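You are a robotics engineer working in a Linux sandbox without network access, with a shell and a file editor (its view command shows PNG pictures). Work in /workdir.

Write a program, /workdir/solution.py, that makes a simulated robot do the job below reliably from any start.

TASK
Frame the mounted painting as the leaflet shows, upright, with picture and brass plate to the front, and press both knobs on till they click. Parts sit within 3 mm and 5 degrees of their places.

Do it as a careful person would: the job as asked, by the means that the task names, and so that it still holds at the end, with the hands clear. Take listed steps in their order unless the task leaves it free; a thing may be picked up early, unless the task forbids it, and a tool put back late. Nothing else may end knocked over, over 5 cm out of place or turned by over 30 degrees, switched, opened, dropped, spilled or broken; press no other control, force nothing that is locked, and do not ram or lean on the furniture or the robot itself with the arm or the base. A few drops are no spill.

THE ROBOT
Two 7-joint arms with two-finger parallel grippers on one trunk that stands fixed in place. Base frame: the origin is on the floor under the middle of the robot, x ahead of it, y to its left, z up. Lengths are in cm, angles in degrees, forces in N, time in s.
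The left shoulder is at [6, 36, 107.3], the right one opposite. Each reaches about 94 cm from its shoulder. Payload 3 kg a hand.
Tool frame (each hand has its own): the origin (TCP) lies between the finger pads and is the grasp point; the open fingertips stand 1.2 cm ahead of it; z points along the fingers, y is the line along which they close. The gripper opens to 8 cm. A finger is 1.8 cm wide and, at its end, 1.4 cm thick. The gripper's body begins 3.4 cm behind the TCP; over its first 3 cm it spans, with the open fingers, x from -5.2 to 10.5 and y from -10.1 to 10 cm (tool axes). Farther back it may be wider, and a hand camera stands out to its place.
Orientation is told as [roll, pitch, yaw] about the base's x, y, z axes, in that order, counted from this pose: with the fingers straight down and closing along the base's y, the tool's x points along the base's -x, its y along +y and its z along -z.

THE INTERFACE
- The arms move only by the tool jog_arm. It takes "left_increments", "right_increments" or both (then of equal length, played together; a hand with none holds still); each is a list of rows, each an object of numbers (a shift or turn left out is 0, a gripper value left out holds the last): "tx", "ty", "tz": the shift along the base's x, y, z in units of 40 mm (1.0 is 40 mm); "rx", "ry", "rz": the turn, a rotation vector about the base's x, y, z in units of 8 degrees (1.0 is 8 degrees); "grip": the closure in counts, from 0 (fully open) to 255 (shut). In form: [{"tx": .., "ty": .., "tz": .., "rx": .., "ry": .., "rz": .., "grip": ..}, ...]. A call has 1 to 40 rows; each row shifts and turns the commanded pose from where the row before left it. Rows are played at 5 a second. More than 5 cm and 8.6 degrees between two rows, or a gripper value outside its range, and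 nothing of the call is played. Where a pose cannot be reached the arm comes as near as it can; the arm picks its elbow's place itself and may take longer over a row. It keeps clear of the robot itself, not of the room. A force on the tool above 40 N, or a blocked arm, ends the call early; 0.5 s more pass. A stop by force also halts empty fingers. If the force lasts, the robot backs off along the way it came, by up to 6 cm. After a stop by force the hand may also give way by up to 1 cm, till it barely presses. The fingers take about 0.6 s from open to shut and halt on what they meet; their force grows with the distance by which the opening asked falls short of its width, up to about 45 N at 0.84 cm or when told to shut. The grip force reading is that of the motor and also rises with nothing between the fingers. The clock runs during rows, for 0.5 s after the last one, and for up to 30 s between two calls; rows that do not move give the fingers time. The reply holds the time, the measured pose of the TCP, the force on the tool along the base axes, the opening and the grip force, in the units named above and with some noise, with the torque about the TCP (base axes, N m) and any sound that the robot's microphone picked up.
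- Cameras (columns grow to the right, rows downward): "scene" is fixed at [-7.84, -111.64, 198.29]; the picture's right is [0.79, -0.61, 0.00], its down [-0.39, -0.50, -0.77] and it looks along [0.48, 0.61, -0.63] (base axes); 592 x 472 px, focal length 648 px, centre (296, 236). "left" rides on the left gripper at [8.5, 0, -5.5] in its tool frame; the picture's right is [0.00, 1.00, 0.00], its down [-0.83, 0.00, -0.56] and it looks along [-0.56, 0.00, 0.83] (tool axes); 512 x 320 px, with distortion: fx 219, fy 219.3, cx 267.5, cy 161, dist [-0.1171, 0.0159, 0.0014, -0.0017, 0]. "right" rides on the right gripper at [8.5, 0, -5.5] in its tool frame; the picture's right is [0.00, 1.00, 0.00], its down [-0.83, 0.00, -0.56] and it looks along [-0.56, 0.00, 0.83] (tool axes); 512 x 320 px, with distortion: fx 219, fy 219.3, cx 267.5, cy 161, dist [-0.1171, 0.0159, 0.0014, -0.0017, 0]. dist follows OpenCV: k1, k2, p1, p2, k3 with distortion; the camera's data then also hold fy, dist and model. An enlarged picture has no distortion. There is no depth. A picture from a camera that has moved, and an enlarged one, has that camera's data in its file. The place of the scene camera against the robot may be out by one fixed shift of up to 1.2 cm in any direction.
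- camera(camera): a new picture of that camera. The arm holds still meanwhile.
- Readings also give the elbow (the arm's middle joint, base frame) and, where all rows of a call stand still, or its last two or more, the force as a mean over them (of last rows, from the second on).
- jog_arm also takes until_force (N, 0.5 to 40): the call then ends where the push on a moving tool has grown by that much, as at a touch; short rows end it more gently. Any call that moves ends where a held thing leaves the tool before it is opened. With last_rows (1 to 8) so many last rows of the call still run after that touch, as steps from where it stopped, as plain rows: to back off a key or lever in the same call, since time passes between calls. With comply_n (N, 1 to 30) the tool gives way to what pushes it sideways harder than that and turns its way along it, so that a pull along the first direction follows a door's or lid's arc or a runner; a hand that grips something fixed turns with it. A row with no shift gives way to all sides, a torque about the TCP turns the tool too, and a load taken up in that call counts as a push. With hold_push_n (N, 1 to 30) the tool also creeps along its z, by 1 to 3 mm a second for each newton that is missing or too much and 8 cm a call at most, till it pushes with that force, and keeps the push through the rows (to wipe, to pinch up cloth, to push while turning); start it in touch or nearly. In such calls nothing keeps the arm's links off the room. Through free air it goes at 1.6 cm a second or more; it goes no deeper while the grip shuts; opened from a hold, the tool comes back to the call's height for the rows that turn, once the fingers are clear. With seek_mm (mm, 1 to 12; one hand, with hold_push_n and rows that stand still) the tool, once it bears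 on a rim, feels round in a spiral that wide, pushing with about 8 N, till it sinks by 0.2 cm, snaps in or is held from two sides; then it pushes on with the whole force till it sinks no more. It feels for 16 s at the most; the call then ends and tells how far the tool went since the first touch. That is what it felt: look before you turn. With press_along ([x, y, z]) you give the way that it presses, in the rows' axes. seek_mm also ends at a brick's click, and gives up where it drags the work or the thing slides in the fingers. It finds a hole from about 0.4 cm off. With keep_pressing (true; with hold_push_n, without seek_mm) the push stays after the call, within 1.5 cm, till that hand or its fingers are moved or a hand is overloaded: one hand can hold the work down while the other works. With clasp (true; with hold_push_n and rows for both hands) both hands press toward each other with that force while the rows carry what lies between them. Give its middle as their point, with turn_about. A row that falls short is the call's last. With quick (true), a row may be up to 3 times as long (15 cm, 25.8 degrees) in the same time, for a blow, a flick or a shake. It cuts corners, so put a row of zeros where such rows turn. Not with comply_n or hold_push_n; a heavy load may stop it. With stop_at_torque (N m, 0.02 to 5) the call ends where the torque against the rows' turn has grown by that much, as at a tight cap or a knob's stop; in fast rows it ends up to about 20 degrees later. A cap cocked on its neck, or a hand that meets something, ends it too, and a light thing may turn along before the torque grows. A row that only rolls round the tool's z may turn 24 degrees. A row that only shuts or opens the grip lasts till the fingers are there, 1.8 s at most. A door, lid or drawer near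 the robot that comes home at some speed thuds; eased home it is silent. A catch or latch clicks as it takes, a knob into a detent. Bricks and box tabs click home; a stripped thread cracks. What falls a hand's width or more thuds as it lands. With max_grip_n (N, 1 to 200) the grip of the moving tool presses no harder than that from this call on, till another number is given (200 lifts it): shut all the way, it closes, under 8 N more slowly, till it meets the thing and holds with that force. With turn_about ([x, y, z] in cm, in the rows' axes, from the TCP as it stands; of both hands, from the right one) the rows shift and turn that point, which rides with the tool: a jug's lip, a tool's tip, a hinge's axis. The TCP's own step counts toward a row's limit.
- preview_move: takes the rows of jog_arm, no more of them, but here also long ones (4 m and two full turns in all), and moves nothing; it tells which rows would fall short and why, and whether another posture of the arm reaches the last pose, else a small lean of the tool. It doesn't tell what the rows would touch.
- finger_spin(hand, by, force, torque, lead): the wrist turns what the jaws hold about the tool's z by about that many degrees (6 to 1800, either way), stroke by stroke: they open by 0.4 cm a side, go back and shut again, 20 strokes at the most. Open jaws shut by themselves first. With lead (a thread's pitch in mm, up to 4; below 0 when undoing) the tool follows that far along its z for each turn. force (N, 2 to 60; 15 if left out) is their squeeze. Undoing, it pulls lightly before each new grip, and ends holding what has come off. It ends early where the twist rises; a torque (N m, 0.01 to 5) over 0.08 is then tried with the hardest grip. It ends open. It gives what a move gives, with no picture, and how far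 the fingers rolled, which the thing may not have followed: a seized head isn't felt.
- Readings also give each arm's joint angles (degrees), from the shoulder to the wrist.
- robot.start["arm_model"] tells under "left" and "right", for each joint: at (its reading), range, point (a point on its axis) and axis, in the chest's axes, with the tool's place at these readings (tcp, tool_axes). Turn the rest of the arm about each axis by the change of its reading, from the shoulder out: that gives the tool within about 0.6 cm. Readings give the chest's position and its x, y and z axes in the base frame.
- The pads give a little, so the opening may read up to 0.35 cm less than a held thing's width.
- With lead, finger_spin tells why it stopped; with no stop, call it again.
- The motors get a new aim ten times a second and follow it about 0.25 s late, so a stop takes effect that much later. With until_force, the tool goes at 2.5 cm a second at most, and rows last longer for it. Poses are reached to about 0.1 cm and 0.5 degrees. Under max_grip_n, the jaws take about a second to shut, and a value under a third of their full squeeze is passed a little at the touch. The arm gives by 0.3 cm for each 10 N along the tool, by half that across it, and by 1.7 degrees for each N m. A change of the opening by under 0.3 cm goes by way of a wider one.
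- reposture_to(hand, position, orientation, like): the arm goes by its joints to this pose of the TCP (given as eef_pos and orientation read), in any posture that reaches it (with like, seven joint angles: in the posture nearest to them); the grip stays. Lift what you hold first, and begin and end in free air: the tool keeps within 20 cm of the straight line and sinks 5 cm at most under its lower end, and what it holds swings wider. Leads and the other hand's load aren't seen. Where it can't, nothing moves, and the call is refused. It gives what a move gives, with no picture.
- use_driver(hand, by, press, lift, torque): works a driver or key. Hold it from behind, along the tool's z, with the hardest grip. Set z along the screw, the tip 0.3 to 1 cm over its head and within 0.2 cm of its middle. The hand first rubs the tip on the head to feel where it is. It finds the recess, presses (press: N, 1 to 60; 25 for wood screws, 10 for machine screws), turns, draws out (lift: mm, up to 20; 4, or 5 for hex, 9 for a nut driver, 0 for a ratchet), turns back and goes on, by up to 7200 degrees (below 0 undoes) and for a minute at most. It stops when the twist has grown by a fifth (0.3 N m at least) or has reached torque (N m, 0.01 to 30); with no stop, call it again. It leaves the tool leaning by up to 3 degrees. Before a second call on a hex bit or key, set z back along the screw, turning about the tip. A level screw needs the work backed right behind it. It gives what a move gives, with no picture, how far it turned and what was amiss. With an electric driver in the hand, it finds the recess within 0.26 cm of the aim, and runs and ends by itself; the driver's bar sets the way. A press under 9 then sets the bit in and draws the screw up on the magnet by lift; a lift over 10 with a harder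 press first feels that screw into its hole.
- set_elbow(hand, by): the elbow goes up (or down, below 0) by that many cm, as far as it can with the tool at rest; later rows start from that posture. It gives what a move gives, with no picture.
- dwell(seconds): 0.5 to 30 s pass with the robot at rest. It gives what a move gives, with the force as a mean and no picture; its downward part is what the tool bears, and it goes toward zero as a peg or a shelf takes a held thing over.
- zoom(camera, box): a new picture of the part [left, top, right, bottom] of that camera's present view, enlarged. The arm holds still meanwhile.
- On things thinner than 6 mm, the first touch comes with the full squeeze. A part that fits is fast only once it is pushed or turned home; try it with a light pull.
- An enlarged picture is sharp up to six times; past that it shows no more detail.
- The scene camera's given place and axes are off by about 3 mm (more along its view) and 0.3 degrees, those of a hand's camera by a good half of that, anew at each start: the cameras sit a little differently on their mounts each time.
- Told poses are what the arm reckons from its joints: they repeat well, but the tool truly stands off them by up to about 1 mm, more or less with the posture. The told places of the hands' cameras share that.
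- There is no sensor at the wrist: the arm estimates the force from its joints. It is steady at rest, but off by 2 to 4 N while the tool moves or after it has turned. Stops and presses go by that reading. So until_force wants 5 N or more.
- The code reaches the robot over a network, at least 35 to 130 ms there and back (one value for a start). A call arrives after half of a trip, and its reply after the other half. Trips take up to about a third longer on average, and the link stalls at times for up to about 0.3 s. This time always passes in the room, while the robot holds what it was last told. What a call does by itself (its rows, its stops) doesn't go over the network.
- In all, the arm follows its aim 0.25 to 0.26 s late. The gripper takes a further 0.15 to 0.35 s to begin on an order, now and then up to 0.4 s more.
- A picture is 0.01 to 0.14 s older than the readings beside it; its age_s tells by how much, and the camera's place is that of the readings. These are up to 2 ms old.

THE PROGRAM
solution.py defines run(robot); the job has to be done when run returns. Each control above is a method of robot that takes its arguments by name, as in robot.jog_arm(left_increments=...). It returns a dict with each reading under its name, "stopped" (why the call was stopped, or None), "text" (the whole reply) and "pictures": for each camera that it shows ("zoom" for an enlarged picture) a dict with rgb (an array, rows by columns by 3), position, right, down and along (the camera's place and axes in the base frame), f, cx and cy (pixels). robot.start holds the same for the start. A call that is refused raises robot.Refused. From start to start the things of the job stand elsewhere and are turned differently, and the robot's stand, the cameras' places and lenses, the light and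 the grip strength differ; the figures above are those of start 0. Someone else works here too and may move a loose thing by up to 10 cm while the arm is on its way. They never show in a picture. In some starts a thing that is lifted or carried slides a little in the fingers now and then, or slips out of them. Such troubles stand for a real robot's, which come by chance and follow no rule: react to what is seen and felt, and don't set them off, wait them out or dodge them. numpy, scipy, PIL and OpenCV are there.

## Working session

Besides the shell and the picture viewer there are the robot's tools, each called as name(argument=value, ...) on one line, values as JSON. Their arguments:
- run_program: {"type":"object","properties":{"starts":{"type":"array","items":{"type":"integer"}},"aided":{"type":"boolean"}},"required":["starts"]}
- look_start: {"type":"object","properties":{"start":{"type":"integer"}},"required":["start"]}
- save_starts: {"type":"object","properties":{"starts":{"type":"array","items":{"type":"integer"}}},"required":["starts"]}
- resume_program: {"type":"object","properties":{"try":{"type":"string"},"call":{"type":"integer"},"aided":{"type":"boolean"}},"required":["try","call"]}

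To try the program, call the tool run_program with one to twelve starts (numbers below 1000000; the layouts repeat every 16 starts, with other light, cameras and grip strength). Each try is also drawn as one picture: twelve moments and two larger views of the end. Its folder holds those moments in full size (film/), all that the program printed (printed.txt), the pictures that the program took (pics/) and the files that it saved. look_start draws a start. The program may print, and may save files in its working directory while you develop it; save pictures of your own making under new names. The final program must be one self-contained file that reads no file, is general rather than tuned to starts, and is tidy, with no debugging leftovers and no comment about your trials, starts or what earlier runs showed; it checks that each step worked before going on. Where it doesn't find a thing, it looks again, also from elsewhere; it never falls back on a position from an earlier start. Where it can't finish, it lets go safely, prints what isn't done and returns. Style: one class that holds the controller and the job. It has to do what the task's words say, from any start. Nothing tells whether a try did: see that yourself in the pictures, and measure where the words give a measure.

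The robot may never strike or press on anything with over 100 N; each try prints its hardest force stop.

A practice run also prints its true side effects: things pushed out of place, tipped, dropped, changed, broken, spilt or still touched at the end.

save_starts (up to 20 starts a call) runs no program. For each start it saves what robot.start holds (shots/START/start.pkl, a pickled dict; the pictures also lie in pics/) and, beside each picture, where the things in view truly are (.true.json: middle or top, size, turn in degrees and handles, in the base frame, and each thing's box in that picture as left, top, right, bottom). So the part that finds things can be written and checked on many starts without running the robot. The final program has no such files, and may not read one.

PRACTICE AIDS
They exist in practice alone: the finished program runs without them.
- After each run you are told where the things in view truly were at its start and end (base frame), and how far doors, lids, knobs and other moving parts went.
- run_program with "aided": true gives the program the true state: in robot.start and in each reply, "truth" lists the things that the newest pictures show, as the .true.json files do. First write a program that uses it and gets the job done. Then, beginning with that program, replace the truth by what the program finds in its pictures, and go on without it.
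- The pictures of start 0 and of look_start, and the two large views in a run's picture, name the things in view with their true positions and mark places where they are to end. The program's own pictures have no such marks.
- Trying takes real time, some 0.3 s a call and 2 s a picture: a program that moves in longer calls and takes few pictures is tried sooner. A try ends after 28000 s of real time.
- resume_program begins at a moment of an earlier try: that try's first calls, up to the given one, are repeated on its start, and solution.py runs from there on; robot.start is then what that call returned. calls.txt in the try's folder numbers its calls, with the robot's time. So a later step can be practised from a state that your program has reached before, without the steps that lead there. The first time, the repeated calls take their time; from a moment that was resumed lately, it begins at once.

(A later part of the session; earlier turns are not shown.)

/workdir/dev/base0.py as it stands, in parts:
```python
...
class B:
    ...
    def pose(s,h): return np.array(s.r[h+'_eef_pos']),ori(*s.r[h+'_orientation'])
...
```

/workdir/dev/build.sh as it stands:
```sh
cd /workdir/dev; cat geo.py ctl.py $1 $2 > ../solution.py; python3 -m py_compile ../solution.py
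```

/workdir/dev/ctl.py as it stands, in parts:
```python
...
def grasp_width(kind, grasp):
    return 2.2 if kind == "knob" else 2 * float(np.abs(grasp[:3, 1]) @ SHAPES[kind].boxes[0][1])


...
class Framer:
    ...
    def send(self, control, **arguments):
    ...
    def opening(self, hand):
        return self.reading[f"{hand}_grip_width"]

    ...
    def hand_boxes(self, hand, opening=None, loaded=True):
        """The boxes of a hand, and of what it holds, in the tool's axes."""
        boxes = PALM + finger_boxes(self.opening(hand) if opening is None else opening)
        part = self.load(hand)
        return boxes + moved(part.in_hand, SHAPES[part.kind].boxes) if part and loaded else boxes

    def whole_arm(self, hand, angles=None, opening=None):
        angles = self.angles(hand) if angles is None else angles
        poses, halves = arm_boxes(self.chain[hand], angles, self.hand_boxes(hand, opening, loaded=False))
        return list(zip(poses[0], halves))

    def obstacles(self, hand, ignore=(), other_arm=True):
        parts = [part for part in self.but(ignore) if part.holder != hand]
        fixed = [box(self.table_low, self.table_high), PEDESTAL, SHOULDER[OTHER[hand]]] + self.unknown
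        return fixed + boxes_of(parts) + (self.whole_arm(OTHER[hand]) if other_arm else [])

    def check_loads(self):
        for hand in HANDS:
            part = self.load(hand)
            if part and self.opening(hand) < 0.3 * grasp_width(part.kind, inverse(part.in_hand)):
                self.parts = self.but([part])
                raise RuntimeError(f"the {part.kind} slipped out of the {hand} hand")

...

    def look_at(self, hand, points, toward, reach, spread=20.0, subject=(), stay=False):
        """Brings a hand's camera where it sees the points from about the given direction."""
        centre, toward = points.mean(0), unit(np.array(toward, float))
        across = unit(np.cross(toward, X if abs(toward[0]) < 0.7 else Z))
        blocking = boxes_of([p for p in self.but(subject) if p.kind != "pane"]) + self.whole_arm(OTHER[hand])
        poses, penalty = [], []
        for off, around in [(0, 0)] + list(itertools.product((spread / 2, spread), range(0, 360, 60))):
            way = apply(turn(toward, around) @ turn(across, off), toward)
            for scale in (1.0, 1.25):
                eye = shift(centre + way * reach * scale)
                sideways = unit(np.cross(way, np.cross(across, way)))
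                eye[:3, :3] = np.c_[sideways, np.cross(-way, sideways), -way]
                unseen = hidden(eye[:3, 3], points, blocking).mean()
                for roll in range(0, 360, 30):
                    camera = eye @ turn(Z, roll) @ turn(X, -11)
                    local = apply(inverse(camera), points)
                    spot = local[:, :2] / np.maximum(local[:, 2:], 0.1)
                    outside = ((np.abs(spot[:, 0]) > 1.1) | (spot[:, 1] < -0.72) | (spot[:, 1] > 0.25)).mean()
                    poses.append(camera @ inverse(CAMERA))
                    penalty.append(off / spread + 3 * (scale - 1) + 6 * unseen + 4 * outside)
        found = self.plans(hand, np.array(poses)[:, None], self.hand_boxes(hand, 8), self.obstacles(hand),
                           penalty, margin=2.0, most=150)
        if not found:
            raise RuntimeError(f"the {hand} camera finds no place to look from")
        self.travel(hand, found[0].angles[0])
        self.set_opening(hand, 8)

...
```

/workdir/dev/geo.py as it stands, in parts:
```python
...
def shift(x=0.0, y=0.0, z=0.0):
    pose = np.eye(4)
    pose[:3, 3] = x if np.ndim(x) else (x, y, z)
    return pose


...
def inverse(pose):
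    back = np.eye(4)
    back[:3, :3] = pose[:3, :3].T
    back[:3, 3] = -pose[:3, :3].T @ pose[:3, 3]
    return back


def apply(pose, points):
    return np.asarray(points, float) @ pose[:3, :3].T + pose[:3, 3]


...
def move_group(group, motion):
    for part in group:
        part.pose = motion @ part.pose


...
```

```bash
cd /workdir/dev; sed -n 830,1060p ctl.py; cat dbg.py; cat fake.py; cat mf.py
```

```text
    def install(self, part):
        """Fetches a part, lines it up over its place and lowers it home."""
        plan = self.fetch(part)
        hand, helper, seat = plan.hand, OTHER[plan.hand], plan.seat
        entry, _ = self.stroke(part, plan.grasp)
        self.rest(helper)
        self.travel(hand, plan.angles[-1])
        place = self.plinth.pose @ shift(seat[:3, 3] + Z * entry)
        width = 7 if part.kind not in ("post", "knob") else 2
        self.look_at(helper, apply(place, corners_of([box((-1, -width, -2), (1, width, 7))])),
                     apply(placed(0, 0, 0, yaw_of(self.plinth.pose)), (-1, 0.2 * SIDE[helper], 0.6)), 26, 16, [part] + self.frame)
        foot = np.array([0, 0, -TENON if part.kind == "post" else 0.0])

        def hover(height):
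            goal = self.plinth.pose @ shift(0, 0, entry + height) @ seat @ inverse(part.in_hand)
            self.settle(hand, goal, apply(part.in_hand, foot))

        def height():
            return apply(inverse(self.plinth.pose @ seat), apply(part.pose, foot))[2] - foot[2]

        self.sight(part, seat, entry, wide=True)
        for attempt in range(5):
            hover(0.5)
            self.sight(part, seat, entry, wide=False)
            hover(0.2)
            self.nudge(hand, -(height() - entry + 0.6) * Z, step=0.1, until_force=6)
            if height() < entry - 0.4:
                break
            self.nudge(hand, 0.5 * Z)
        else:
            raise RuntimeError(f"the {part.kind} won't go in")
        release = self.stroke(part, inverse(part.in_hand))[1]
        if part.kind in GROOVE_X:
            self.nudge(hand, -(height() - release) * Z, step=0.5, until_force=8)
        else:
            self.nudge(hand, -(height() + 0.9) * Z, step=0.15, until_force=22)
        self.let_go(hand, 1.2)
        part.seat, part.pose = seat, self.plinth.pose @ seat
        self.measure([self.photo(helper, corners_of(boxes_of(self.frame)))], [(self.frame, self.plinth.pose, ON_TABLE)])

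    def undone(self):
        """The parts that are not in their places yet, in the leaflet's order."""
        return [kind for kind in ORDER
                for _ in range(KIT.get(kind, 1) - sum(part.seat is not None for part in self.all_of(kind)))]

    def work(self):
        self.survey()
        if not self.all_of("plinth"):
            raise RuntimeError("the plinth is nowhere to be seen")
        if len(self.frame) == 1:
            self.place_plinth()
        if not self.calibrated:
            self.calibrate()
        while self.undone():
            kind = self.undone()[0]
            waiting = [part for part in self.all_of(kind) if part.seat is None]
            if not waiting:
                raise RuntimeError(f"the {kind} is nowhere to be seen")
            self.install(max(waiting, key=lambda part: (part.holder is not None, part.pose[1, 3])))

    def run(self):
        for _ in range(SETBACKS):
            try:
                self.work()
                break
            except RuntimeError as trouble:
                self.report(trouble)
        for hand in HANDS:
            self.rest(hand)

    def report(self, trouble):
        print(f"Looking again: {trouble}.")

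    def mask(self, view, what="table"):
        """1 where the picture shows the bare table top (or brass, or brown board), 0 elsewhere."""
        green, yellow = np.moveaxis(view.tint - self.table_tint[view.camera], -1, 0)
        if what == "brass":
            return np.float32((yellow > 0.3) & (yellow > -1.3 * green))
        if what == "brown":
            return np.float32(green < -0.36)
        if what == "paint":
            return np.float32((green > 0.1) | (yellow < -0.45) | (yellow > 0.4))
        green = green + 0.4 * np.minimum(yellow, 0) - 0.4 * np.maximum(yellow - 0.25, 0)
        return np.float32(np.clip((green + 0.15) / 0.07, 0, 1) * (view.rgb[..., 0] < 243))

    def shares(self, views, what, pose, points):
        """For each view that faces a part's front (-x), the share of its points that show a colour."""
        points, found = apply(pose, points).reshape(-1, 3), []
        for view in views:
            values, shown = look_up(view, self.mask(view, what), points)
            if shown.mean() > 0.5 and unit(points.mean(0) - view.pose[:3, 3]) @ pose[:3, 0] > 0.25:
                found.append(float(values[shown].mean()))
        return found

    def map_table(self, views):
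        """Finds the table's colour and edges; returns a plan of it and how covered its cells are."""
        middle = lattice(shift(75, -12, self.table_high[2]), (18, 50, 0), 1.0).reshape(-1, 3)
        for hand in {view.camera for view in views} - set(self.table_tint):
            tints = [look_up(view, view.tint, middle) for view in views if view.camera == hand]
            self.table_tint[hand] = np.median(np.concatenate([tint[shown] for tint, shown in tints]), 0)
        plan = lattice(shift(82, -15, self.table_high[2] + 0.9), (34, 68, 0), CELL)[:, :, 0]
        looks = [look_up(view, self.mask(view), plan) for view in views]
        count = sum(shown.astype(int) for _, shown in looks)
        bare = np.minimum(sum(values * shown for values, shown in looks) / np.clip(count / 3, 1, 1.5), 1)
        xs, ys = plan[bare.mean(1) > 0.3, 0, 0], plan[0, bare.mean(0) > 0.3, 1]
        self.table_low[:2], self.table_high[1] = (xs[0] - 1.3, ys[0] - 1.3), ys[-1] + 1.3
        covered = (1 - bare) * (plan[..., 0] > xs[0]) * (plan[..., 1] > ys[0]) * (plan[..., 1] < ys[-1]) * (count > 0)
        return plan, np.float32(covered)

    def locate(self, part, views, plan, covered):
        """Finds a part among the covered cells that nothing known accounts for; tells whether it did."""
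        group = self.group_of(part)
        known, cells = boxes_of([other for other in self.but(group) if other.kind != "pane"]), covered > 0.1
        witnesses = sum(look_up(view, view.tint, plan[cells])[1] & ~hidden(view.pose[:3, 3], plan[cells], known, 0.3)
                        for view in views)
        covered = covered.copy()
        covered[cells] *= witnesses >= 2
        yaws = {"knob": [0], "leaflet": range(-45, 46, 2)}.get(part.kind, range(-90, 90, 3))
        results = []
        for _ in range(6 if part.kind == "knob" else 1):
            trials = [(*footprint(plan, covered, size, yaws), rest) for rest, size in resting_poses(part.kind)]
            best, spot, _ = max(trials, key=lambda trial: trial[0])
            covered *= np.linalg.norm(plan[..., :2] - spot[:2, 3], axis=-1) > 2.5
            for score, spot, rest in trials:
                if score > max(-0.7, best - 0.15):
                    move_group(group, shift(0, 0, self.table_high[2]) @ spot @ rest @ inverse(part.pose))
                    results.append((self.match(part, views, 1.0, 3), part.pose))
        if results:
            move_group(group, max(results, key=lambda result: result[0])[1] @ inverse(part.pose))
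        return bool(results)

    def name_sheet(self, pose, views):
        """How unlike each of the four sheets the one at this pose looks."""
        def both_sides(what, points):
            return self.shares(views, what, pose, points) + self.shares(views, what, pose @ turn(Z, 180), points) or [0.5]

        clear, edge = (min(0.7 * np.percentile(both_sides("table", points), [50, 100]).sum(), 1) for points in (WINDOW, BORDER))
        brown = np.median(both_sides("brown", WINDOW))
        return {"board": clear + edge + 1 - brown, "painting": clear + edge + brown,
                "mount": 1 - clear + edge, "pane": 2 - clear - edge}

    def stock_blocks(self, views):
        """Tells from the pictures which of the missing sheets stands in which block."""
        trials = []
        for block in [part for part in self.loose() if part.kind == "block"]:
            if any(not self.all_of(kind) for kind in GROOVE_X):
                sheet = new_part("pane", block.pose @ shift(0, 0, SLOT_FLOOR))
                sheet.block = block
                self.match(sheet, views, 0.75, 4.5)
                if self.measure(views, [([sheet], sheet.pose, IN_SLOT)])[0][0][0] > 0.5:
                    trials += [(cost, kind, sheet) for kind, cost in self.name_sheet(sheet.pose, views).items()]
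        for cost, kind, sheet in sorted(trials, key=lambda trial: trial[0]):
            if cost < 1.0 and not self.all_of(kind) and not any(part is sheet for part in self.parts):
                sheet.kind = kind
                self.parts.append(sheet)
                if kind == "painting" and max(self.shares(views, "paint", sheet.pose, WINDOW), default=1) < 0.03:
                    sheet.pose = sheet.pose @ turn(Z, 180)

    def read_table(self, views):
        """Checks the known parts against the pictures, and looks for those that are missing."""
        plan, covered = self.map_table(views)
        for part in self.loose():
            if self.match(part, views, 0.5, 0) < 0.3:
                if part.kind == "plinth":
                    self.locate(part, views, plan, covered)
                else:
                    self.parts = self.but(self.group_of(part))
        for kind, count in KIT.items():
            if kind == "knob":
                self.measure(views, [self.body(part) for part in self.loose()], (0.2, 0.2, 0.002))
            for _ in range(count - len(self.all_of(kind))):
                part = new_part(kind, np.eye(4))
                self.parts.append(part)
                if not self.locate(part, views, plan, covered):
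                    self.parts.pop()
                elif kind == "plinth" and max(self.shares(views, "brass", part.pose, PLATE), default=0) < 0.2:
                    part.pose = part.pose @ turn(Z, 180)
            if kind == "block":
                self.stock_blocks(views)
        for part in self.loose():
            if self.match(part, views, 0, 0) < 0.55 and not (part.kind == "plinth" and len(self.frame) > 1):
                self.parts = self.but(self.group_of(part))

    def loose(self):
        """One part of each group that stands on the table by itself."""
        return [part for part in self.parts if part.holder is None and part.seat is None
                and not any(other.block is part for other in self.parts)]

    def survey(self):
        """Looks over the whole table from several sides, and again from elsewhere if something is missing."""
        for spread in (0, 6, 9):
            self.read_table(self.survey_views(spread))
            if len(self.parts) == sum(KIT.values()) + len(GROOVE_X):
                break

    def survey_views(self, spread=0):
        views, free = [], [hand for hand in HANDS if self.load(hand) is None]
        for hand in free if self.parts else ():
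            self.rest(hand)
        self.unknown = [box((53, -90, 70), (130, 50, 99)), box((95, -90, 70), (130, 50, 110))]
        try:
            for hand in free:
                for eye, middle in SURVEY[hand]:
                    patch = corners_of([box((54, middle - 30, 75), (100, middle + 30, 75.1))])
                    toward = eye - patch.mean(0) + self.random.uniform(-spread, spread, 3) * [1, 2, 0]
                    self.look_at(hand, patch, toward, np.linalg.norm(toward), 6)
                    views.append(self.photo(hand, patch, 3))
                self.rest(hand)
        finally:
            self.unknown = []
        return views


ORDER = ("post", "board", "painting", "mount", "pane", "rail", "knob")
SETBACKS = 12
KIT = {"leaflet": 1, "plinth": 1, "block": 4, "rail": 1, "post": 2, "knob": 2}
WINDOW = lattice(shift(0, 0, 10), (0, 3, 4.5), 0.3)
BORDER = np.concatenate([lattice(shift(0, y, 11), (0, 0, 5), 0.3) for y in (-5.6, 5.6)])
GROOVED_FACE = lattice(shift(0, 1.1, 13), (1.25, 0, 4), 0.05)[:, 0, ::5]
PLATE = lattice(shift(-4, 0, -1.2), (0, 2, 0.3), 0.25)
SURVEY = {"left": [((72, 0, 122), -2), ((66, 30, 120), 8), ((48, 14, 116), 4)],
          "right": [((52, -22, 118), -24), ((74, -26, 122), -28), ((64, -62, 118), -42)]}


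def run(robot):
    Framer(robot).run()


import pickle, time, traceback, warnings
warnings.filterwarnings('ignore')
np.set_printoptions(precision=2, suppress=True, linewidth=200)
TN={'frame plinth':'plinth','grooved post':'post','clear pane':'pane','window mount':'mount','mounted painting':'painting','backing board':'board','top rail':'rail','brass knob':'knob','slotted block':'block','framing leaflet':'leaflet'}
LOG=[]
class Dbg(Framer):
    n=0; nm=0; truth=None; quiet=False
    def log(s,*a):
        LOG.append(f"[{s.n} {s.reading['time']:.0f}s] "+' '.join(map(str,a))+'\n'); open('log.txt','a').write(LOG[-1])
    def send(s,control,**a):
        try: r=Framer.send(s,control,**a)
        except s.robot.Refused as e:
            s.log('REFUSED',control,e); raise
        s.n+=1
        ex=[l for l in r['text'].split('\n') if not l.startswith(('left_','right_','time','chest','left joints','right joints','stops so far'))]
        if control in('jog_arm','reposture_to','dwell'):
            h=a.get('hand') or ('left' if 'left_increments' in a else 'right')
            if ex or 'until_force' in a or 'hold_push_n' in a: s.log('   ',control[:3],h,{k:v for k,v in a.items() if k in('until_force','hold_push_n')},r[h+'_eef_pos'],'F',r[h+'_force'],'w',r[h+'_grip_width'],[e[:110] for e in ex])
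            if control=='reposture_to' and np.abs(s.angles(h)-a['like']).max()>12: s.log('POSTURE off',s.angles(h),np.array(a['like']))
        if control=='zoom' and 'truth' in r:
            s.truth=s.truth or {}
            for t in r['truth']: s.truth[(TN.get(t['name']),)+tuple(t['centre'])]=(s.n,t)
            s.last_truth=r['truth']
        return r
    def measure(s,views,bodies,camera_slack=(0,0,0),**o):
        if s.quiet: return Framer.measure(s,views,bodies,camera_slack,**o)
        pre=pickle.dumps(([SimpleNamespace(**{k:v for k,v in vars(w).items() if k not in('lab','tint')}) for w in views],bodies,s.but([p for b in bodies for p in b[0]]),camera_slack,o))
        old=[b[0][0].pose for b in bodies]
        res=Framer.measure(s,views,bodies,camera_slack,**o); s.nm+=1
        name=f'm{s.n:04d}_{s.nm:03d}_{bodies[0][0][0].kind}'
        open(name+'.pkl','wb').write(pre)
        allp=s.parts; ims=[]
        for w in views:
            im=w.rgb[:,:,::-1].copy()
            for k,b in enumerate(bodies):
                P,_,_=edge_points(w,b[0],s.but(b[0]),12.)
                for u in project(w,P): cv2.circle(im,(int(u[0]*8),int(u[1]*8)),6,[(255,0,255),(255,255,0),(0,255,255),(255,0,0)][k%4],-1,cv2.LINE_AA,3)
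            ims.append(im)
        cv2.imwrite(name+'.jpg',np.hstack(ims) if len(ims)<4 else np.vstack([np.hstack((ims+[ims[0]*0]*2)[i:i+3]) for i in range(0,len(ims),3)]),[1,92])
        s.log('  fit',name,[(b[0][0].kind,round(float(m[0]),2),m[1],np.r_[difference(o_,b[0][0].pose)]) for b,m,o_ in zip(bodies[:3],res[0],old)],{k:np.r_[v[:3],np.degrees(v[3:6]),v[6]*100] for k,v in res[1].items()} if camera_slack[0]>0.1 else '')
        return res
    def take_hold(s,hand,part,grasp):
        Framer.take_hold(s,hand,part,grasp); g=inverse(part.in_hand)
        s.log('hold',hand,part.kind,'at',g[:3,3],'z',g[:3,2],'w',s.opening(hand),'tool',s.tool(hand)[:3,3],'q',s.angles(hand).round())
    def settle(s,hand,goal,tip,**k):
        n=s.n; Framer.settle(s,hand,goal,tip,**k)
        s.log('  settled',s.n-n,'miss',apply(s.tool(hand),tip)-apply(goal,tip),difference(goal,s.tool(hand))[1])
    def save(s,tag):
        pickle.dump({k:v for k,v in vars(s).items() if k not in('robot','reading')},open(f'state_{tag}.pkl','wb')); s.log('STATE',tag,'cpu',round(time.process_time()))
    def install(s,part):
        s.save(f'{s.n}'); s.log('=== install',part.kind); Framer.install(s,part)
    def park(s,part,k):
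        s.log('=== park',part.kind,middle_of(part)); Framer.park(s,part,k); s.log('parked',middle_of(part))
    def ribbing(s,*a):
        r=Framer.ribbing(s,*a); s.log('  ribbing',r); return r
    def slide_aside(s,p,k):
        s.log('=== slide',p.kind,middle_of(p)); Framer.slide_aside(s,p,k); s.log('slid',middle_of(p),yaw_of(p.pose))
    def grip(s,p,plan):
        if plan: s.log('  grip',p.kind,plan.hand,plan.approach[1:],plan.approach[0][:3,3],round(plan.cost,1))
        return Framer.grip(s,p,plan)
    def report(s,e):
        s.log('TROUBLE',e,[x.name for x in traceback.extract_tb(e.__traceback__) if x.name not in('run','work')]); s.trouble=getattr(s,'trouble',0)+1
        if s.trouble>=MAXT or any(p.holder for p in s.parts): raise SystemError('stop')
    def read_table(s,views):
        pickle.dump(([SimpleNamespace(**{k:v for k,v in vars(w).items() if k not in('lab','tint')}) for w in views],s.parts,s.table_tint),open(f'survey_{s.n}.pkl','wb'))
        s.quiet=True; Framer.read_table(s,views); s.quiet=False
        s.log('SURVEY',len(s.parts),[(p.kind,middle_of(p).round(1).tolist()) for p in s.loose()])
    def match(s,part,views,*a):
        q=Framer.match(s,part,views,*a)
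        if not s.quiet: s.log('  match',part.kind,round(q,2),'misfit',round(s.misfit(s.group_of(part),views),2))
        return q
MAXT=3
def run(robot):
    d=Dbg(robot)
    try: d.run()
    except SystemError: pass
    except Exception: d.log(traceback.format_exc())
    open('log.txt','w').write(''.join(LOG)); print(''.join(l[:160]+'\n'*(len(l)>160) for l in LOG if 'TROUBLE' in l or 'Traceback' in l or 'NOTE' in l),'undone',d.undone())
import sys,pickle,json,time,traceback,importlib.util,warnings
warnings.filterwarnings('ignore')
import numpy as np
np.set_printoptions(precision=2, suppress=True, linewidth=200)
src=open('/workdir/dev/geo.py').read()+open('/workdir/dev/ctl.py').read()
import os
if not os.path.exists('/tmp/sol_fake.py') or open('/tmp/sol_fake.py').read()!=src: open('/tmp/sol_fake.py','w').write(src)
sys.path.insert(0,'/tmp')
from sol_fake import *
import sol_fake as S
TN={'frame plinth':'plinth','grooved post':'post','clear pane':'pane','window mount':'mount','mounted painting':'painting','backing board':'board','top rail':'rail','brass knob':'knob','slotted block':'block','framing leaflet':'leaflet'}
def truth(k):
    T={}
    for c in('scene','left','right'):
        d=json.load(open(f'/workdir/shots/{k}/pics/000_{c}.true.json'))
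        for t in (d if isinstance(d,list) else d['things']):
            T[(TN.get(t['name']),)+tuple(t['centre'])]=t
    return T
def part_of(kind,c,yaw):
    P=placed(*c,yaw+90)
    P=P@{'plinth':shift(0,0,1.2),'post':turn(Y,90)@turn(Z,180)@shift(0,0,-9.2),'rail':shift(0,0,-.7),'knob':shift(0,0,-1.1),'block':shift(0,0,-1.3),'leaflet':shift(-7,0,-13.3)@turn(Y,25)}.get(kind,shift(0,0,-8.9))
    return new_part(kind,P)
class Refused(Exception): pass
class FakeRobot:
    Refused=Refused
    def __init__(s,k):
        s.start=pickle.load(open(f'/workdir/shots/{k}/start.pkl','rb'))
        s.chain={h:arm_chain(s.start,h) for h in HANDS}
        s.q={h:np.array(s.start[h+'_joint angles']) for h in HANDS}; s.w={h:8.0 for h in HANDS}; s.n=0; s.next_width=0
    def tool(s,h): return forward(s.chain[h],s.q[h])[0,6]@s.chain[h].tool
    def reply(s,stopped=None):
        s.n+=1
        r={'stopped':stopped,'text':'','time':s.n}
        for h in HANDS:
            T=s.tool(h); r[h+'_eef_pos']=T[:3,3].tolist(); r[h+'_orientation']=Rotation.from_matrix((T@inverse(DOWN))[:3,:3]).as_euler('xyz',degrees=True).tolist()
            r[h+'_joint angles']=s.q[h].tolist(); r[h+'_grip_width']=s.w[h]; r[h+'_force']=[0,0,0]; r[h+'_ft_torque']=[0,0,0]
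        return r
    def reposture_to(s,hand,position,orientation,like):
        s.q[hand]=np.array(like); return s.reply()
    def dwell(s,seconds): return s.reply()
    def jog_arm(s,**a):
        for h in HANDS:
            if h+'_increments' not in a: continue
            T=s.tool(h); rows=a[h+'_increments']
            for i,r in enumerate(rows):
                p=T[:3,3]+4*np.array([r.get(k,0) for k in('tx','ty','tz')])
                T=turn(np.array([r.get(k,0) for k in('rx','ry','rz')]),8)@T; T[:3,3]=p
                if 'grip' in r: s.w[h]=max(8*(1-r['grip']/255),s.next_width if r['grip']==255 else 0)
                if i%3==2 or i==len(rows)-1:
                    q,ok=solve_postures(s.chain[h],T[None],[s.q[h]],6,0.0); s.q[h]=q[0]
            if distance(s.tool(h),T)[0]>0.5: print('   !! jog short',h,distance(s.tool(h),T),s.q[h])
        return s.reply()
class FakeFramer(Framer):
    def photo(s,*a,**k): s.pics=getattr(s,'pics',0)+1; return None
    def measure(s,views,bodies,*a,**k): return [(1.0,100)]*len(bodies),{}
    def refind(s,*a,**k): pass
    def find_grooves(s,p,h):
        if not hasattr(p,'fl'): p.fl=1; p.pose,p.in_hand=p.pose@turn(Z,180),p.in_hand@turn(Z,180)
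    def inspect_load(s,*a,**k): return 1.0,100
    def close_on(s,hand,part,grasp):
        s.robot.next_width=grasp_width(part.kind,grasp); return Framer.close_on(s,hand,part,grasp)
    def take_hold(s,hand,part,grasp):
        Framer.take_hold(s,hand,part,grasp); g=inverse(part.in_hand)
        if s.verbose: print('  hold',hand,part.kind,'at',g[:3,3],'z',g[:3,2],'tool',s.tool(hand)[:3,3],s.tool(hand)[:3,2],'q',s.angles(hand).round(),'cpu',round(time.process_time(),1))
    def slide_aside(s,p,k):
        a=p.pose; Framer.slide_aside(s,p,k); s.notes.append(f'slide {p.kind} {difference(a,p.pose)[0][:2].round()} {difference(a,p.pose)[1][2]:.0f}')
    def park(s,p,k):
        Framer.park(s,p,k); s.notes.append(f'park {p.kind} {middle_of(p)[:2].round()}')
    def pick(s,p,plan):
        Framer.pick(s,p,plan)
        if any(plan.approach[1:]): s.notes.append(f'{p.kind} {plan.hand[0]} {plan.approach[1:]} y{plan.approach[0][1,3]:.0f} c{plan.cost:.1f}')
    def report(s,e): raise e
    def survey(s):
        if s.parts: return
        s.parts=pickle.load(open(f'/workdir/dev/lay{s.k}.pkl','rb')); s.table_low[:2]=54.3,-76.5
def make(k,verbose=True):
    f=FakeFramer(FakeRobot(k)); f.k=k; f.notes=[]; f.verbose=verbose; return f
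if __name__=='__main__':
    for k in map(int,sys.argv[1:]):
        f=make(k,len(sys.argv)<4); t=time.process_time()
        try: f.run(); print(k,'OK',f.robot.n,'calls',f.pics,'pics',round(time.process_time()-t),'s','; '.join(f.notes))
        except RuntimeError as e: print(k,'FAIL',e,[x.name for x in traceback.extract_tb(e.__traceback__)][2:],round(time.process_time()-t),'s','; '.join(f.notes))
from sv import *
import __main__
def state(run,k,tag):
    f=Framer(FakeRobot(k%16)); f.__dict__.update(pickle.load(open(f'/workdir/runs/{run}_start{k}/state_{tag}.pkl','rb'))); return f
def meas(run,k,n):
    views,bodies,others,cs,o=pickle.load(open(glob.glob(f'/workdir/runs/{run}_start{k}/m{n:04d}_*.pkl')[-1],'rb'))
    for v in views: develop(v)
    return views,bodies,others,cs,o
if __name__=='__main__':
    f=state('012',8,124); views,bodies,others,cs,o=meas('012',8,127)
    f.parts=others+bodies[0][0]; v=views[0]
    m=f.mask(v); print(f.table_tint, np.median(v.tint[m>0.5],0))
    cv2.imwrite('/tmp/a.png',np.hstack([v.rgb[...,::-1],np.uint8(np.dstack([m]*3)*255)]))
```

```bash
cd /workdir/runs/013_start5; sed 's/array//g; s/  */ /g' log.txt | cut -c1-250 | tail -n 75; ls | head -30
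```

```text
[125 210s] jog left {'until_force': 9} [57.93, 21.06, 77.09] F [0.8, -0.4, 0.5] w 4.22 []
[126 211s] hold left post at [-0.47 -0. 8.53] z [1. 0. 0.] w 2.17 tool [57.93 21.07 77.07] q [ 9. 31. 6. 128. -8. 22. -69.]
[133 222s] fit m0133_013_post [('post', 0.94, 108, ([ 0.03, 0.18, -0.21, 0.05, -0.19, 0.2 ]))] 
[134 222s] ribbing (np.float64(-1.0), np.float64(0.22919120187985265))
[138 227s] fit m0138_014_post [('post', 0.87, 87, ([ 0.03, 0.09, -0.01, 0.08, -0.21, 0.12]))] 
[140 230s] jog right {'until_force': 9} [67.28, 3.04, 99.64] F [0.8, -0.7, -1.0] w 5.7 []
[141 232s] hold right post at [ 0. -0.06 17.41] z [-0. 0. -1.] w 3.19 tool [67.3 3.01 99.67] q [ 17. 29. 9. 99. 71. 48. -23.]
[153 250s] fit m0153_015_post [('post', 0.99, 138, ([ 0.12, -0.1 , -0.14, -0.34, -0.31, -0.71]))] 
[154 250s] fit m0154_016_post [('post', 0.99, 235, ([-0.11, 0.05, -0.03, 0.15, 0.62, -0.09])), ('plinth', 1.0, 205, ([ 0.07, -0.04, 0.01, -0.08, -0.02, 0.01]))] 
[155 252s] settled 1 miss [-0. -0. 0.03] [0.02 0.03 0.04]
[157 252s] fit m0157_017_post [('post', 1.0, 245, ([-0. , -0. , -0.01, 0.01, 0.19, 0.08])), ('plinth', 1.0, 235, ([ 0.01, -0.01, 0.01, -0.02, 0.01, -0.1 ]))] 
[161 256s] settled 4 miss [0.03 0.01 0. ] [0.05 0.2 0.21]
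[162 258s] jog right {'until_force': 6} [65.16, 0.37, 95.72] F [0.3, 0.8, 1.1] w 3.19 []
[163 261s] jog right {'until_force': 22} [65.2, 0.45, 94.57] F [-3.2, -0.5, 13.4] w 3.19 []
[166 264s] fit m0166_018_plinth [('plinth', 0.99, 207, ([ 0.14, -0.04, 0. , 0. , -0. , -0.14]))] 
[166 264s] STATE 166 cpu 30
[166 264s] === install post
[166 264s] grip post right (0, 0) [-0.45 0. 8.5 ] 0.3
[174 278s] fit m0174_019_post [('post', 0.98, 91, ([-0.08, 0.07, 0. , 0. , 0. , 0.08]))] 
[174 278s] match post 0.98 misfit 0.0
[176 281s] jog right {'until_force': 9} [68.72, -33.68, 76.98] F [-0.9, -0.7, -0.1] w 4.37 []
[177 282s] hold right post at [-0.38 -0. 8.42] z [ 1. 0. -0.] w 2.17 tool [ 68.68 -33.69 76.98] q [ 5. 40. -3. 108. 5. 32. 18.]
[183 292s] fit m0183_020_post [('post', 0.92, 99, ([ 0.13, -0.07, -0.03, -0.21, 0.02, 0.17]))] 
[184 292s] ribbing (np.float64(1.0), np.float64(0.0059783251003880395))
[190 300s] fit m0190_021_post [('post', 0.88, 85, ([-0.06, 0.13, 0.1 , 0.2 , 0.16, -0.34]))] 
[192 303s] jog left {'until_force': 9} [74.35, 4.18, 112.17] F [-1.6, -0.2, -1.9] w 5.66 []
[193 305s] hold left post at [-0. 0.04 17.33] z [ 0. -0. -1.] w 3.19 tool [ 74.4 4.21 112.16] q [ -3. 38. 24. 71. 45. 73. -194.]
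[204 322s] fit m0204_022_post [('post', 0.99, 186, ([ 0.26, -0.04, -0.26, -0.85, -0.66, 0.33]))] 
[205 322s] fit m0205_023_post [('post', 0.99, 284, ([-0.15, -0. , 0.11, -0.07, 0.64, 0.06])), ('plinth', 1.0, 228, ([-0.11, 0.05, -0.03, 0.01, 0. , 0.11]))] 
[207 325s] settled 2 miss [-0.01 0.02 0.03] [-0.09 -0.32 0.28]
[209 325s] fit m0209_024_post [('post', 1.0, 277, ([ 0. , -0.04, -0.06, -0.08, 0.06, -0.01])), ('plinth', 0.93, 247, ([-0.01, -0.01, -0.01, 0.02, 0.04, 0.08]))] 
[212 328s] settled 3 miss [ 0.02 -0.01 0. ] [ 0.04 0.29 -0.24]
[213 330s] jog left {'until_force': 6} [64.93, -13.37, 96.27] F [-0.3, 0.5, 0.4] w 3.19 []
[214 333s] jog left {'until_force': 22} [64.9, -13.42, 95.17] F [-1.8, 1.1, 16.5] w 3.19 []
[217 336s] fit m0217_025_plinth [('plinth', 0.98, 323, ([ 0.06, -0.03, -0. , 0. , 0. , 0.19]))] 
[217 336s] STATE 217 cpu 34
[217 336s] === install board
[217 336s] grip board left (0, 18) [ 0. 3. 16.8] 3.3
[224 345s] fit m0224_026_board [('board', 0.94, 93, ([-0.11, 0.24, 0. , 0. , 0.08, 0.32]))] 
[224 345s] match board 0.94 misfit 0.0
[226 350s] jog left {'until_force': 9} [83.51, 10.21, 92.75] F [0.6, -1.4, -0.3] w 3.27 []
[227 351s] hold left board at [-0. 3.05 16.75] z [ 0. -0. -1.] w 0.23 tool [83.54 10.22 92.66] q [ 17. 57. 4. 53. -7. 61. -66.]
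[233 360s] fit m0233_027_board [('board', 0.98, 116, ([ 0.22, -0. , 0.07, -0.15, -0.28, -0.14]))] 
[234 360s] fit m0234_028_board [('board', 0.92, 191, ([-0.11, 0.02, 0.07, 0.01, 0.34, -0.14])), ('plinth', 0.99, 283, ([-0.1 , -0.01, -0.05, -0.05, 0.03, -0.22]))] 
[240 367s] settled 6 miss [-0.03 -0.03 -0.02] [0.19 0.39 0.04]
[242 367s] fit m0242_029_board [('board', 0.77, 173, ([ 0.04, -0.01, -0.13, 0.03, -0.01, 0.23])), ('plinth', 0.92, 377, ([-0.04, -0.01, -0.01, -0.04, -0.01, 0. ]))] 
[247 372s] settled 5 miss [ 0.02 -0.01 0. ] [-0.14 0.2 -0.23]
[248 374s] jog left {'until_force': 6} [66.01, -3.54, 111.62] F [-0.1, 0.8, -1.2] w 0.23 []
[249 382s] jog left {'until_force': 8} [66.01, -3.5, 98.42] F [-1.2, -0.2, 0.7] w 0.23 ['left hand out of reach, approached as far as the arm can: row 28 (row 28: the arm would meet the other arm; sh']
[252 384s] fit m0252_030_plinth [('plinth', 0.85, 276, ([ 0.06, -0.03, 0. , 0. , 0. , 0.09]))] 
[252 384s] STATE 252 cpu 36
[252 384s] === install painting
[252 384s] grip painting right (0, 12) [ 0. 0. 16.8] 2.0
[259 395s] fit m0259_031_painting [('painting', 0.98, 88, ([-0.04, -0.02, 0. , 0.05, 0.16, -0.4 ]))] 
[259 395s] match painting 0.85 misfit 0.57
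[261 400s] jog right {'until_force': 9} [85.94, -42.23, 92.63] F [2.5, -0.7, -0.1] w 3.23 []
[262 401s] hold right painting at [-0. -0.01 16.73] z [ 0. -0.01 -1. ] w 0.15 tool [ 85.93 -42.22 92.6 ] q [ -5. 56. 1. 55. -3. 64. -74.]
[271 416s] fit m0271_032_painting [('painting', 1.0, 113, ([ 0.06, 0.02, -0.13, -0.22, -0.06, 0.24]))] 
[272 416s] fit m0272_033_painting [('painting', 0.99, 169, ([-0.04, -0.02, -0.03, 0.1 , 0.25, 0.39])), ('plinth', 0.96, 268, ([ 0.03, 0.06, 0.01, 0.11, -0.08, -0.07]))] 
[279 424s] settled 7 miss [-0.05 0.04 0.04] [-0.26 0.01 0.23]
[281 424s] fit m0281_034_painting [('painting', 1.0, 149, ([-0.05, 0.04, -0.06, 0.15, 0.14, 0.13])), ('plinth', 0.96, 319, ([ 0.02, 0.01, 0. , -0.02, -0.03, 0.02]))] 
[289 432s] settled 8 miss [ 0.06 -0. -0.05] [ 0.1 -0.23 -0.16]
[290 434s] jog right {'until_force': 6} [65.34, -6.62, 112.18] F [0.8, -0.4, 1.3] w 0.15 ['stopped in row 7 (right hand): the force on the tool changed by as much as was asked; the commanded pose now l']
[298 441s] settled 7 miss [ 0.05 0.03 -0.09] [0.01 0.17 0.34]
[300 441s] fit m0300_035_painting [('painting', 0.88, 165, ([-0.05, 0.03, 0.08, 0.27, 0.36, 0.33])), ('plinth', 0.95, 131, ([ 0.08, -0.05, -0.05, -0.4 , -0. , 0. ]))] 
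[301 442s] TROUBLE the painting slipped out of the right hand ['install', 'install', 'hover', 'settle', 'settle', 'glide', 'check_loads']
[320 473s] jog right {} [54.89, -21.68, 124.33] F [-0.3, 1.7, 4.2] w 7.94 ['heard: thud']
[331 488s] SURVEY 14 [('leaflet', [106.0, -5.2, 88.2]), ('plinth', [65.0, -10.3, 76.5]), ('block', [86.0, 7.3, 76.3]), ('block', [87.2, -42.7, 76.3]), ('pane', [82.3, -56.4, 84.5]), ('mount', [76.5, 24.6, 84.5]), ('rail', [59.9, -46.2, 75.7]), ('knob
[350 523s] SURVEY 14 [('leaflet', [106.1, -5.0, 88.2]), ('plinth', [64.1, -8.5, 77.2]), ('block', [86.0, 7.3, 76.3]), ('block', [87.3, -42.7, 76.3]), ('pane', [82.4, -56.4, 84.5]), ('mount', [76.5, 24.6, 84.5]), ('rail', [59.9, -46.2, 75.7]), ('knob'
[371 562s] SURVEY 12 [('leaflet', [106.1, -5.0, 88.2]), ('plinth', [63.5, -9.8, 77.4]), ('block', [86.0, 7.3, 76.3]), ('block', [87.3, -42.7, 76.3]), ('mount', [76.4, 24.7, 83.3]), ('rail', [59.9, -46.1, 75.7]), ('knob', [68.0, -42.1, 76.1]), ('knob'
[371 562s] TROUBLE the painting is nowhere to be seen []
[394 601s] SURVEY 14 [('leaflet', [106.0, -5.1, 88.2]), ('plinth', [-4058608217.1, -30994464889.3, -98008535.3]), ('block', [86.0, 7.3, 76.3]), ('block', [87.3, -42.7, 76.3]), ('rail', [59.9, -46.1, 75.7]), ('knob', [68.0, -42.1, 76.1]), ('knob', [60
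[414 638s] SURVEY 14 [('leaflet', [106.0, -5.1, 88.2]), ('plinth', [-9.62331353135485e+73, -1.2337084028783758e+75, -3.879877430518738e+72]), ('block', [86.0, 7.3, 76.3]), ('block', [87.3, -42.7, 76.3]), ('rail', [60.0, -46.1, 75.7]), ('knob', [68.1,
[435 672s] SURVEY 14 [('leaflet', [106.1, -4.8, 88.2]), ('plinth', [nan, nan, nan]), ('block', [86.0, 7.2, 76.3]), ('block', [87.3, -42.7, 76.3]), ('rail', [59.9, -46.2, 75.7]), ('knob', [68.1, -42.1, 76.1]), ('knob', [60.0, -25.9, 76.1]), ('pane', [
[435 672s] TROUBLE the painting is nowhere to be seen []
calls.txt
film
film.png
log.txt
m0027_001_rail.jpg
m0027_001_rail.pkl
m0038_002_rail.jpg
m0038_002_rail.pkl
m0043_003_post.jpg
m0043_003_post.pkl
m0055_004_post.jpg
m0055_004_post.pkl
m0061_005_knob.jpg
m0061_005_knob.pkl
m0071_006_knob.jpg
m0071_006_knob.pkl
m0074_007_knob.jpg
m0074_007_knob.pkl
m0084_008_knob.jpg
m0084_008_knob.pkl
m0088_009_plinth.jpg
m0088_009_plinth.pkl
m0094_010_plinth.jpg
m0094_010_plinth.pkl
m0117_011_plinth.jpg
m0117_011_plinth.pkl
m0123_012_post.jpg
m0123_012_post.pkl
m0133_013_post.jpg
m0133_013_post.pkl
```

```bash
cd /workdir/runs/013_start8; sed 's/array//g; s/  */ /g' log.txt | cut -c1-250 | grep -n -B3 -A6 -E "TROUBLE|left the tool|would meet" | head -90; tail -5 calls.txt
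```

```text
35-[80 143s] match knob 0.74 misfit 0.0
36-[82 147s] jog right {'until_force': 9} [68.13, -15.26, 76.54] F [-1.6, 0.0, -0.7] w 4.22 []
37-[83 148s] hold right knob at [-0. -0. 1.52] z [ 0. -0. -1.] w 1.98 tool [ 68.12 -15.26 76.52] q [ 16. 44. 3. 101. -3. 35. -40.]
38:[84 151s] TROUBLE the knob slipped out of the right hand ['place_plinth', 'park', 'park', 'pick', 'glide', 'check_loads']
39:[85 152s] rep right {} [68.0, -15.25, 81.61] F [-1.3, -0.2, -0.9] w 0.0 ['stopped (right hand): the held thing left the tool; the commanded pose is now the measured one']
40-[85 152s] POSTURE off [ 15.4 38.4 3.3 102.7 -3. 39.1 -40.5] [ 10.34 16.06 0.63 111.18 -2.7 52.87 -28.25]
41:[85 152s] TROUBLE the right arm was stopped on its way ['survey', 'survey_views', 'rest', 'travel']
42-[112 196s] SURVEY 15 [('leaflet', [101.6, -25.2, 88.2]), ('plinth', [79.5, -14.6, 76.2]), ('pane', [65.1, -42.2, 84.5]), ('mount', [66.4, 22.2, 84.5]), ('board', [84.8, 9.1, 84.5]), ('painting', [82.5, -43.0, 84.5]), ('rail', [75.9, -60.2, 75.7]), ('
43-[112 196s] === park knob [ 68.03 -15.09 76.1 ]
44-[112 196s] grip knob right (0, 0) [0. 0. 1.55] 0.2
45-[117 208s] fit m0117_008_knob [('knob', 0.76, 42, ([ 0.03, -0.06, -0. , 0. , -0. , -0.97]))] 
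46-[117 208s] match knob 0.76 misfit 0.0
47-[119 212s] jog right {'until_force': 9} [68.06, -15.21, 76.61] F [-1.7, 1.2, 0.4] w 4.19 []
--
118-[299 489s] fit m0299_031_board [('board', 0.89, 172, ([-0.02, -0.01, 0.04, 0.04, -0.02, 0.24])), ('plinth', 0.95, 376, ([ 0.01, 0. , -0. , -0. , -0.07, 0.03]))] 
119-[304 494s] settled 5 miss [ 0.01 0.03 -0.04] [-0.15 -0.16 -0.05]
120-[305 497s] jog left {'until_force': 6} [65.24, -3.18, 111.57] F [-0.4, 1.0, -0.3] w 0.22 []
121:[306 504s] jog left {'until_force': 8} [65.26, -3.23, 98.8] F [1.1, -0.5, 0.4] w 0.22 ['left hand out of reach, approached as far as the arm can: row 27 (row 27: the arm would meet the other arm; sh']
122-[309 507s] fit m0309_032_plinth [('plinth', 0.93, 273, ([ 0.01, -0. , 0. , 0. , -0. , -0.04]))] 
123-[309 507s] STATE 309 cpu 45
124-[309 507s] === install painting
125-[309 507s] grip painting right (0, 0) [ 0. 0. 16.8] 1.1
126-[317 519s] fit m0317_033_painting [('painting', 1.0, 112, ([-0.06, 0.01, 0. , -0.01, 0.01, -0.35]))] 
127-[317 519s] match painting 1.0 misfit 0.0
--
144-[357 578s] hold left mount at [ 0. 0.01 16.76] z [-0. 0. -1.] w 0.15 tool [66.58 22.22 92.36] q [ 8. 23. 5. 110. -2. 48. -74.]
145-[365 591s] fit m0365_039_mount [('mount', 0.83, 114, ([-0.05, -0.1 , 0.19, -0.95, 0.1 , 0.33]))] 
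146-[366 591s] fit m0366_040_mount [('mount', 0.88, 160, ([ 0.02, -0.1 , 0.06, -0.03, -0.17, 0.25])), ('plinth', 0.08, 156, ([ 0.35, 0.01, -0.05, 0.02, -0.02, 3.34]))] 
147:[366 591s] TROUBLE the frame is not where it was ['install', 'install', 'sight']
362 587.8 s reposture_to
363 589.3 s reposture_to
364 590.9 s jog_arm
365 591.0 s zoom
366 591.3 s zoom
```

```bash
cd /workdir/dev; cp ctl.py ctl_v2.py; cp geo.py geo_v2.py; python3 - <<'E'
import re
g=open('geo.py').read()
g=g.replace('''def apply(pose, points):''','''def squared(pose):
    """The pose with the rounding errors taken out of its axes."""
    exact = shift(pose[:3, 3])
    left, _, right = np.linalg.svd(pose[:3, :3])
    exact[:3, :3] = left @ right
    return exact


def apply(pose, points):''')
g=g.replace("        part.pose = motion @ part.pose\n","        part.pose = squared(motion @ part.pose)\n")
open('geo.py','w').write(g)
c=open('ctl.py').read()
c=c.replace("subject=(), stay=False):","subject=(), extra=()):")
c=c.replace("self.hand_boxes(hand, 8), self.obstacles(hand),\n                           penalty","self.hand_boxes(hand, 8), self.obstacles(hand) + list(extra),\n                           penalty")
c=c.replace("26, 16, [part] + self.frame)","26, 16, [part] + self.frame,\n                     [(middle, half + 1) for angles in plan.angles for middle, half in self.whole_arm(hand, angles, 2)])")
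c=c.replace("""            if part and self.opening(hand) < 0.3 * grasp_width(part.kind, inverse(part.in_hand)):
""","""            if part and self.opening(hand) < 0.3 * grasp_width(part.kind, inverse(part.in_hand)):
                self.send("jog_arm", **{f"{hand}_increments": [{"tx": 0.0}]})
""")
open('ctl.py','w').write(c)
E
sh build.sh dbg.py; grep -n "extra" ctl.py | head
```

```text
322:    def look_at(self, hand, points, toward, reach, spread=20.0, subject=(), extra=()):
342:        found = self.plans(hand, np.array(poses)[:, None], self.hand_boxes(hand, 8), self.obstacles(hand) + list(extra),
503:    def pick_plan(self, part, choices, extra=(), ignore=()):
507:            obstacles = self.obstacles(hand, list(ignore) + ([part] if part.block else []), other_arm=False) + list(extra)
613:    def taking_plans(self, part, poses, grasps, opening, extra=(), penalty=0.0):
617:        obstacles = self.obstacles(taker, [part], other_arm=False) + list(extra)
```

run_program(starts=[5,8], aided=true)

```text
start 5: the program ran to its end; ended at 248 s after 147 calls; force stops 0; side effects: none; picture: runs/014_start5/film.png
truly, at the start (base frame, cm): frame plinth middle [80.0, -16.2, 76.2], turned -81.0 degrees; grooved post middle [75.9, -0.7, 76.6], turned -90.0 degrees; grooved post middle [69.5, -34.0, 76.6], turned -110.0 degrees; clear pane middle [82.1, -56.3, 84.5], turned -61.0 degrees; window mount middle [76.6, 24.7, 84.5], turned -116.0 degrees; mounted painting middle [87.6, -42.7, 84.5], turned -108.0 degrees; backing board middle [86.5, 7.3, 84.5], turned -88.0 degrees; top rail middle [60.2, -13.2, 75.7], turned -98.0 degrees; brass knob middle [67.1, -13.0, 76.1], turned -73.0 degrees; brass knob middle [67.5, -21.1, 76.1],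 turned -71.0 degrees; slotted block middle [76.4, 24.8, 76.3], turned -116.0 degrees; slotted block middle [87.5, -42.7, 76.3], turned -108.0 degrees; slotted block middle [86.3, 7.3, 76.3], turned -88.0 degrees; slotted block middle [82.2, -56.2, 76.3], turned -61.0 degrees
truly, at the end (base frame, cm): frame plinth middle [80.0, -16.2, 76.2], turned -81.0 degrees; grooved post middle [58.0, 20.2, 76.6], turned 180.0 degrees; grooved post middle [69.5, -34.0, 76.6], turned -110.0 degrees; clear pane middle [82.1, -56.3, 84.5], turned -61.0 degrees; window mount middle [76.6, 24.7, 84.5], turned -116.0 degrees; mounted painting middle [87.6, -42.7, 84.5], turned -108.0 degrees; backing board middle [86.5, 7.3, 84.5], turned -88.0 degrees; top rail middle [60.0, -45.9, 75.7], turned -98.0 degrees; brass knob middle [68.0, -42.1, 76.1], turned -75.0 degrees; brass knob middle [62.8, -17.9, 76.0], turned -130.0 degrees; slotted block middle [86.3, 7.3, 76.3], turned -88.0 degrees; slotted block middle [87.5, -42.7, 76.3], turned -108.0 degrees; slotted block middle [82.2, -56.2, 76.3], turned -61.0 degrees
[66 118s] TROUBLE the knob slipped out of the right hand ['place_plinth', 'park', 'park', 'pick', 'glide', 'check_loads']
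[117 201s] TROUBLE the fingers missed the knob ['place_plinth', 'park', 'park', 'pick', 'grip', 'grip']
[147 248s] TROUBLE the knob is not where it was ['place_plinth', 'park', 'park', 'pick', 'grip', 'grip', 'refind']
 undone ['post', 'post', 'board', 'painting', 'mount', 'pane', 'rail', 'knob', 'knob']

start 8: the program ran to its end; ended at 362 s after 253 calls; force stops 2, the hardest at 47 N; side effects: fr post1 is still touched; picture: runs/014_start8/film.png
truly, at the start (base frame, cm): frame plinth middle [79.6, -14.7, 76.2], turned -106.0 degrees; grooved post middle [77.2, -0.6, 76.6], turned -89.0 degrees; grooved post middle [70.0, -30.9, 76.6], turned -87.0 degrees; clear pane middle [65.1, -42.4, 84.5], turned -126.0 degrees; window mount middle [66.5, 22.0, 84.5], turned -88.0 degrees; mounted painting middle [82.5, -43.1, 84.5], turned -92.0 degrees; backing board middle [84.8, 8.9, 84.5], turned -66.0 degrees; top rail middle [60.1, -17.3, 75.7], turned -92.0 degrees; brass knob middle [67.9, -8.2, 76.1], turned -119.0 degrees; brass knob middle [68.1, -15.3, 76.1], turned -82.0 degrees; slotted block middle [66.4, 22.0, 76.3], turned -88.0 degrees; slotted block middle [65.3, -42.4, 76.3], turned -126.0 degrees; slotted block middle [84.7, 8.8, 76.3], turned -66.0 degrees; slotted block middle [82.4, -43.1, 76.3], turned -92.0 degrees
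truly, at the end (base frame, cm): frame plinth middle [64.4, -6.2, 76.2], turned -91.0 degrees; grooved post middle [67.9, -62.1, 76.6], turned 1.0 degrees; grooved post middle [64.1, 0.8, 88.8], turned -91.0 degrees; clear pane middle [65.3, -44.1, 84.5], turned -176.0 degrees; window mount middle [66.5, 22.0, 84.5], turned -88.0 degrees; mounted painting middle [82.5, -43.1, 84.5], turned -92.0 degrees; backing board middle [84.8, 8.9, 84.5], turned -66.0 degrees; top rail middle [76.0, -60.3, 75.7], turned -92.0 degrees; brass knob middle [58.2, 18.0, 76.1], turned -119.0 degrees; brass knob middle [58.0, -26.0, 76.1], turned 9.0 degrees; slotted block middle [66.4, 22.0, 76.3], turned -88.0 degrees; slotted block middle [84.7, 8.8, 76.3], turned -66.0 degrees
[253 362s] TROUBLE the post won't go in ['install', 'install']
 undone ['post', 'post', 'board', 'painting', 'mount', 'pane', 'rail', 'knob', 'knob']
```

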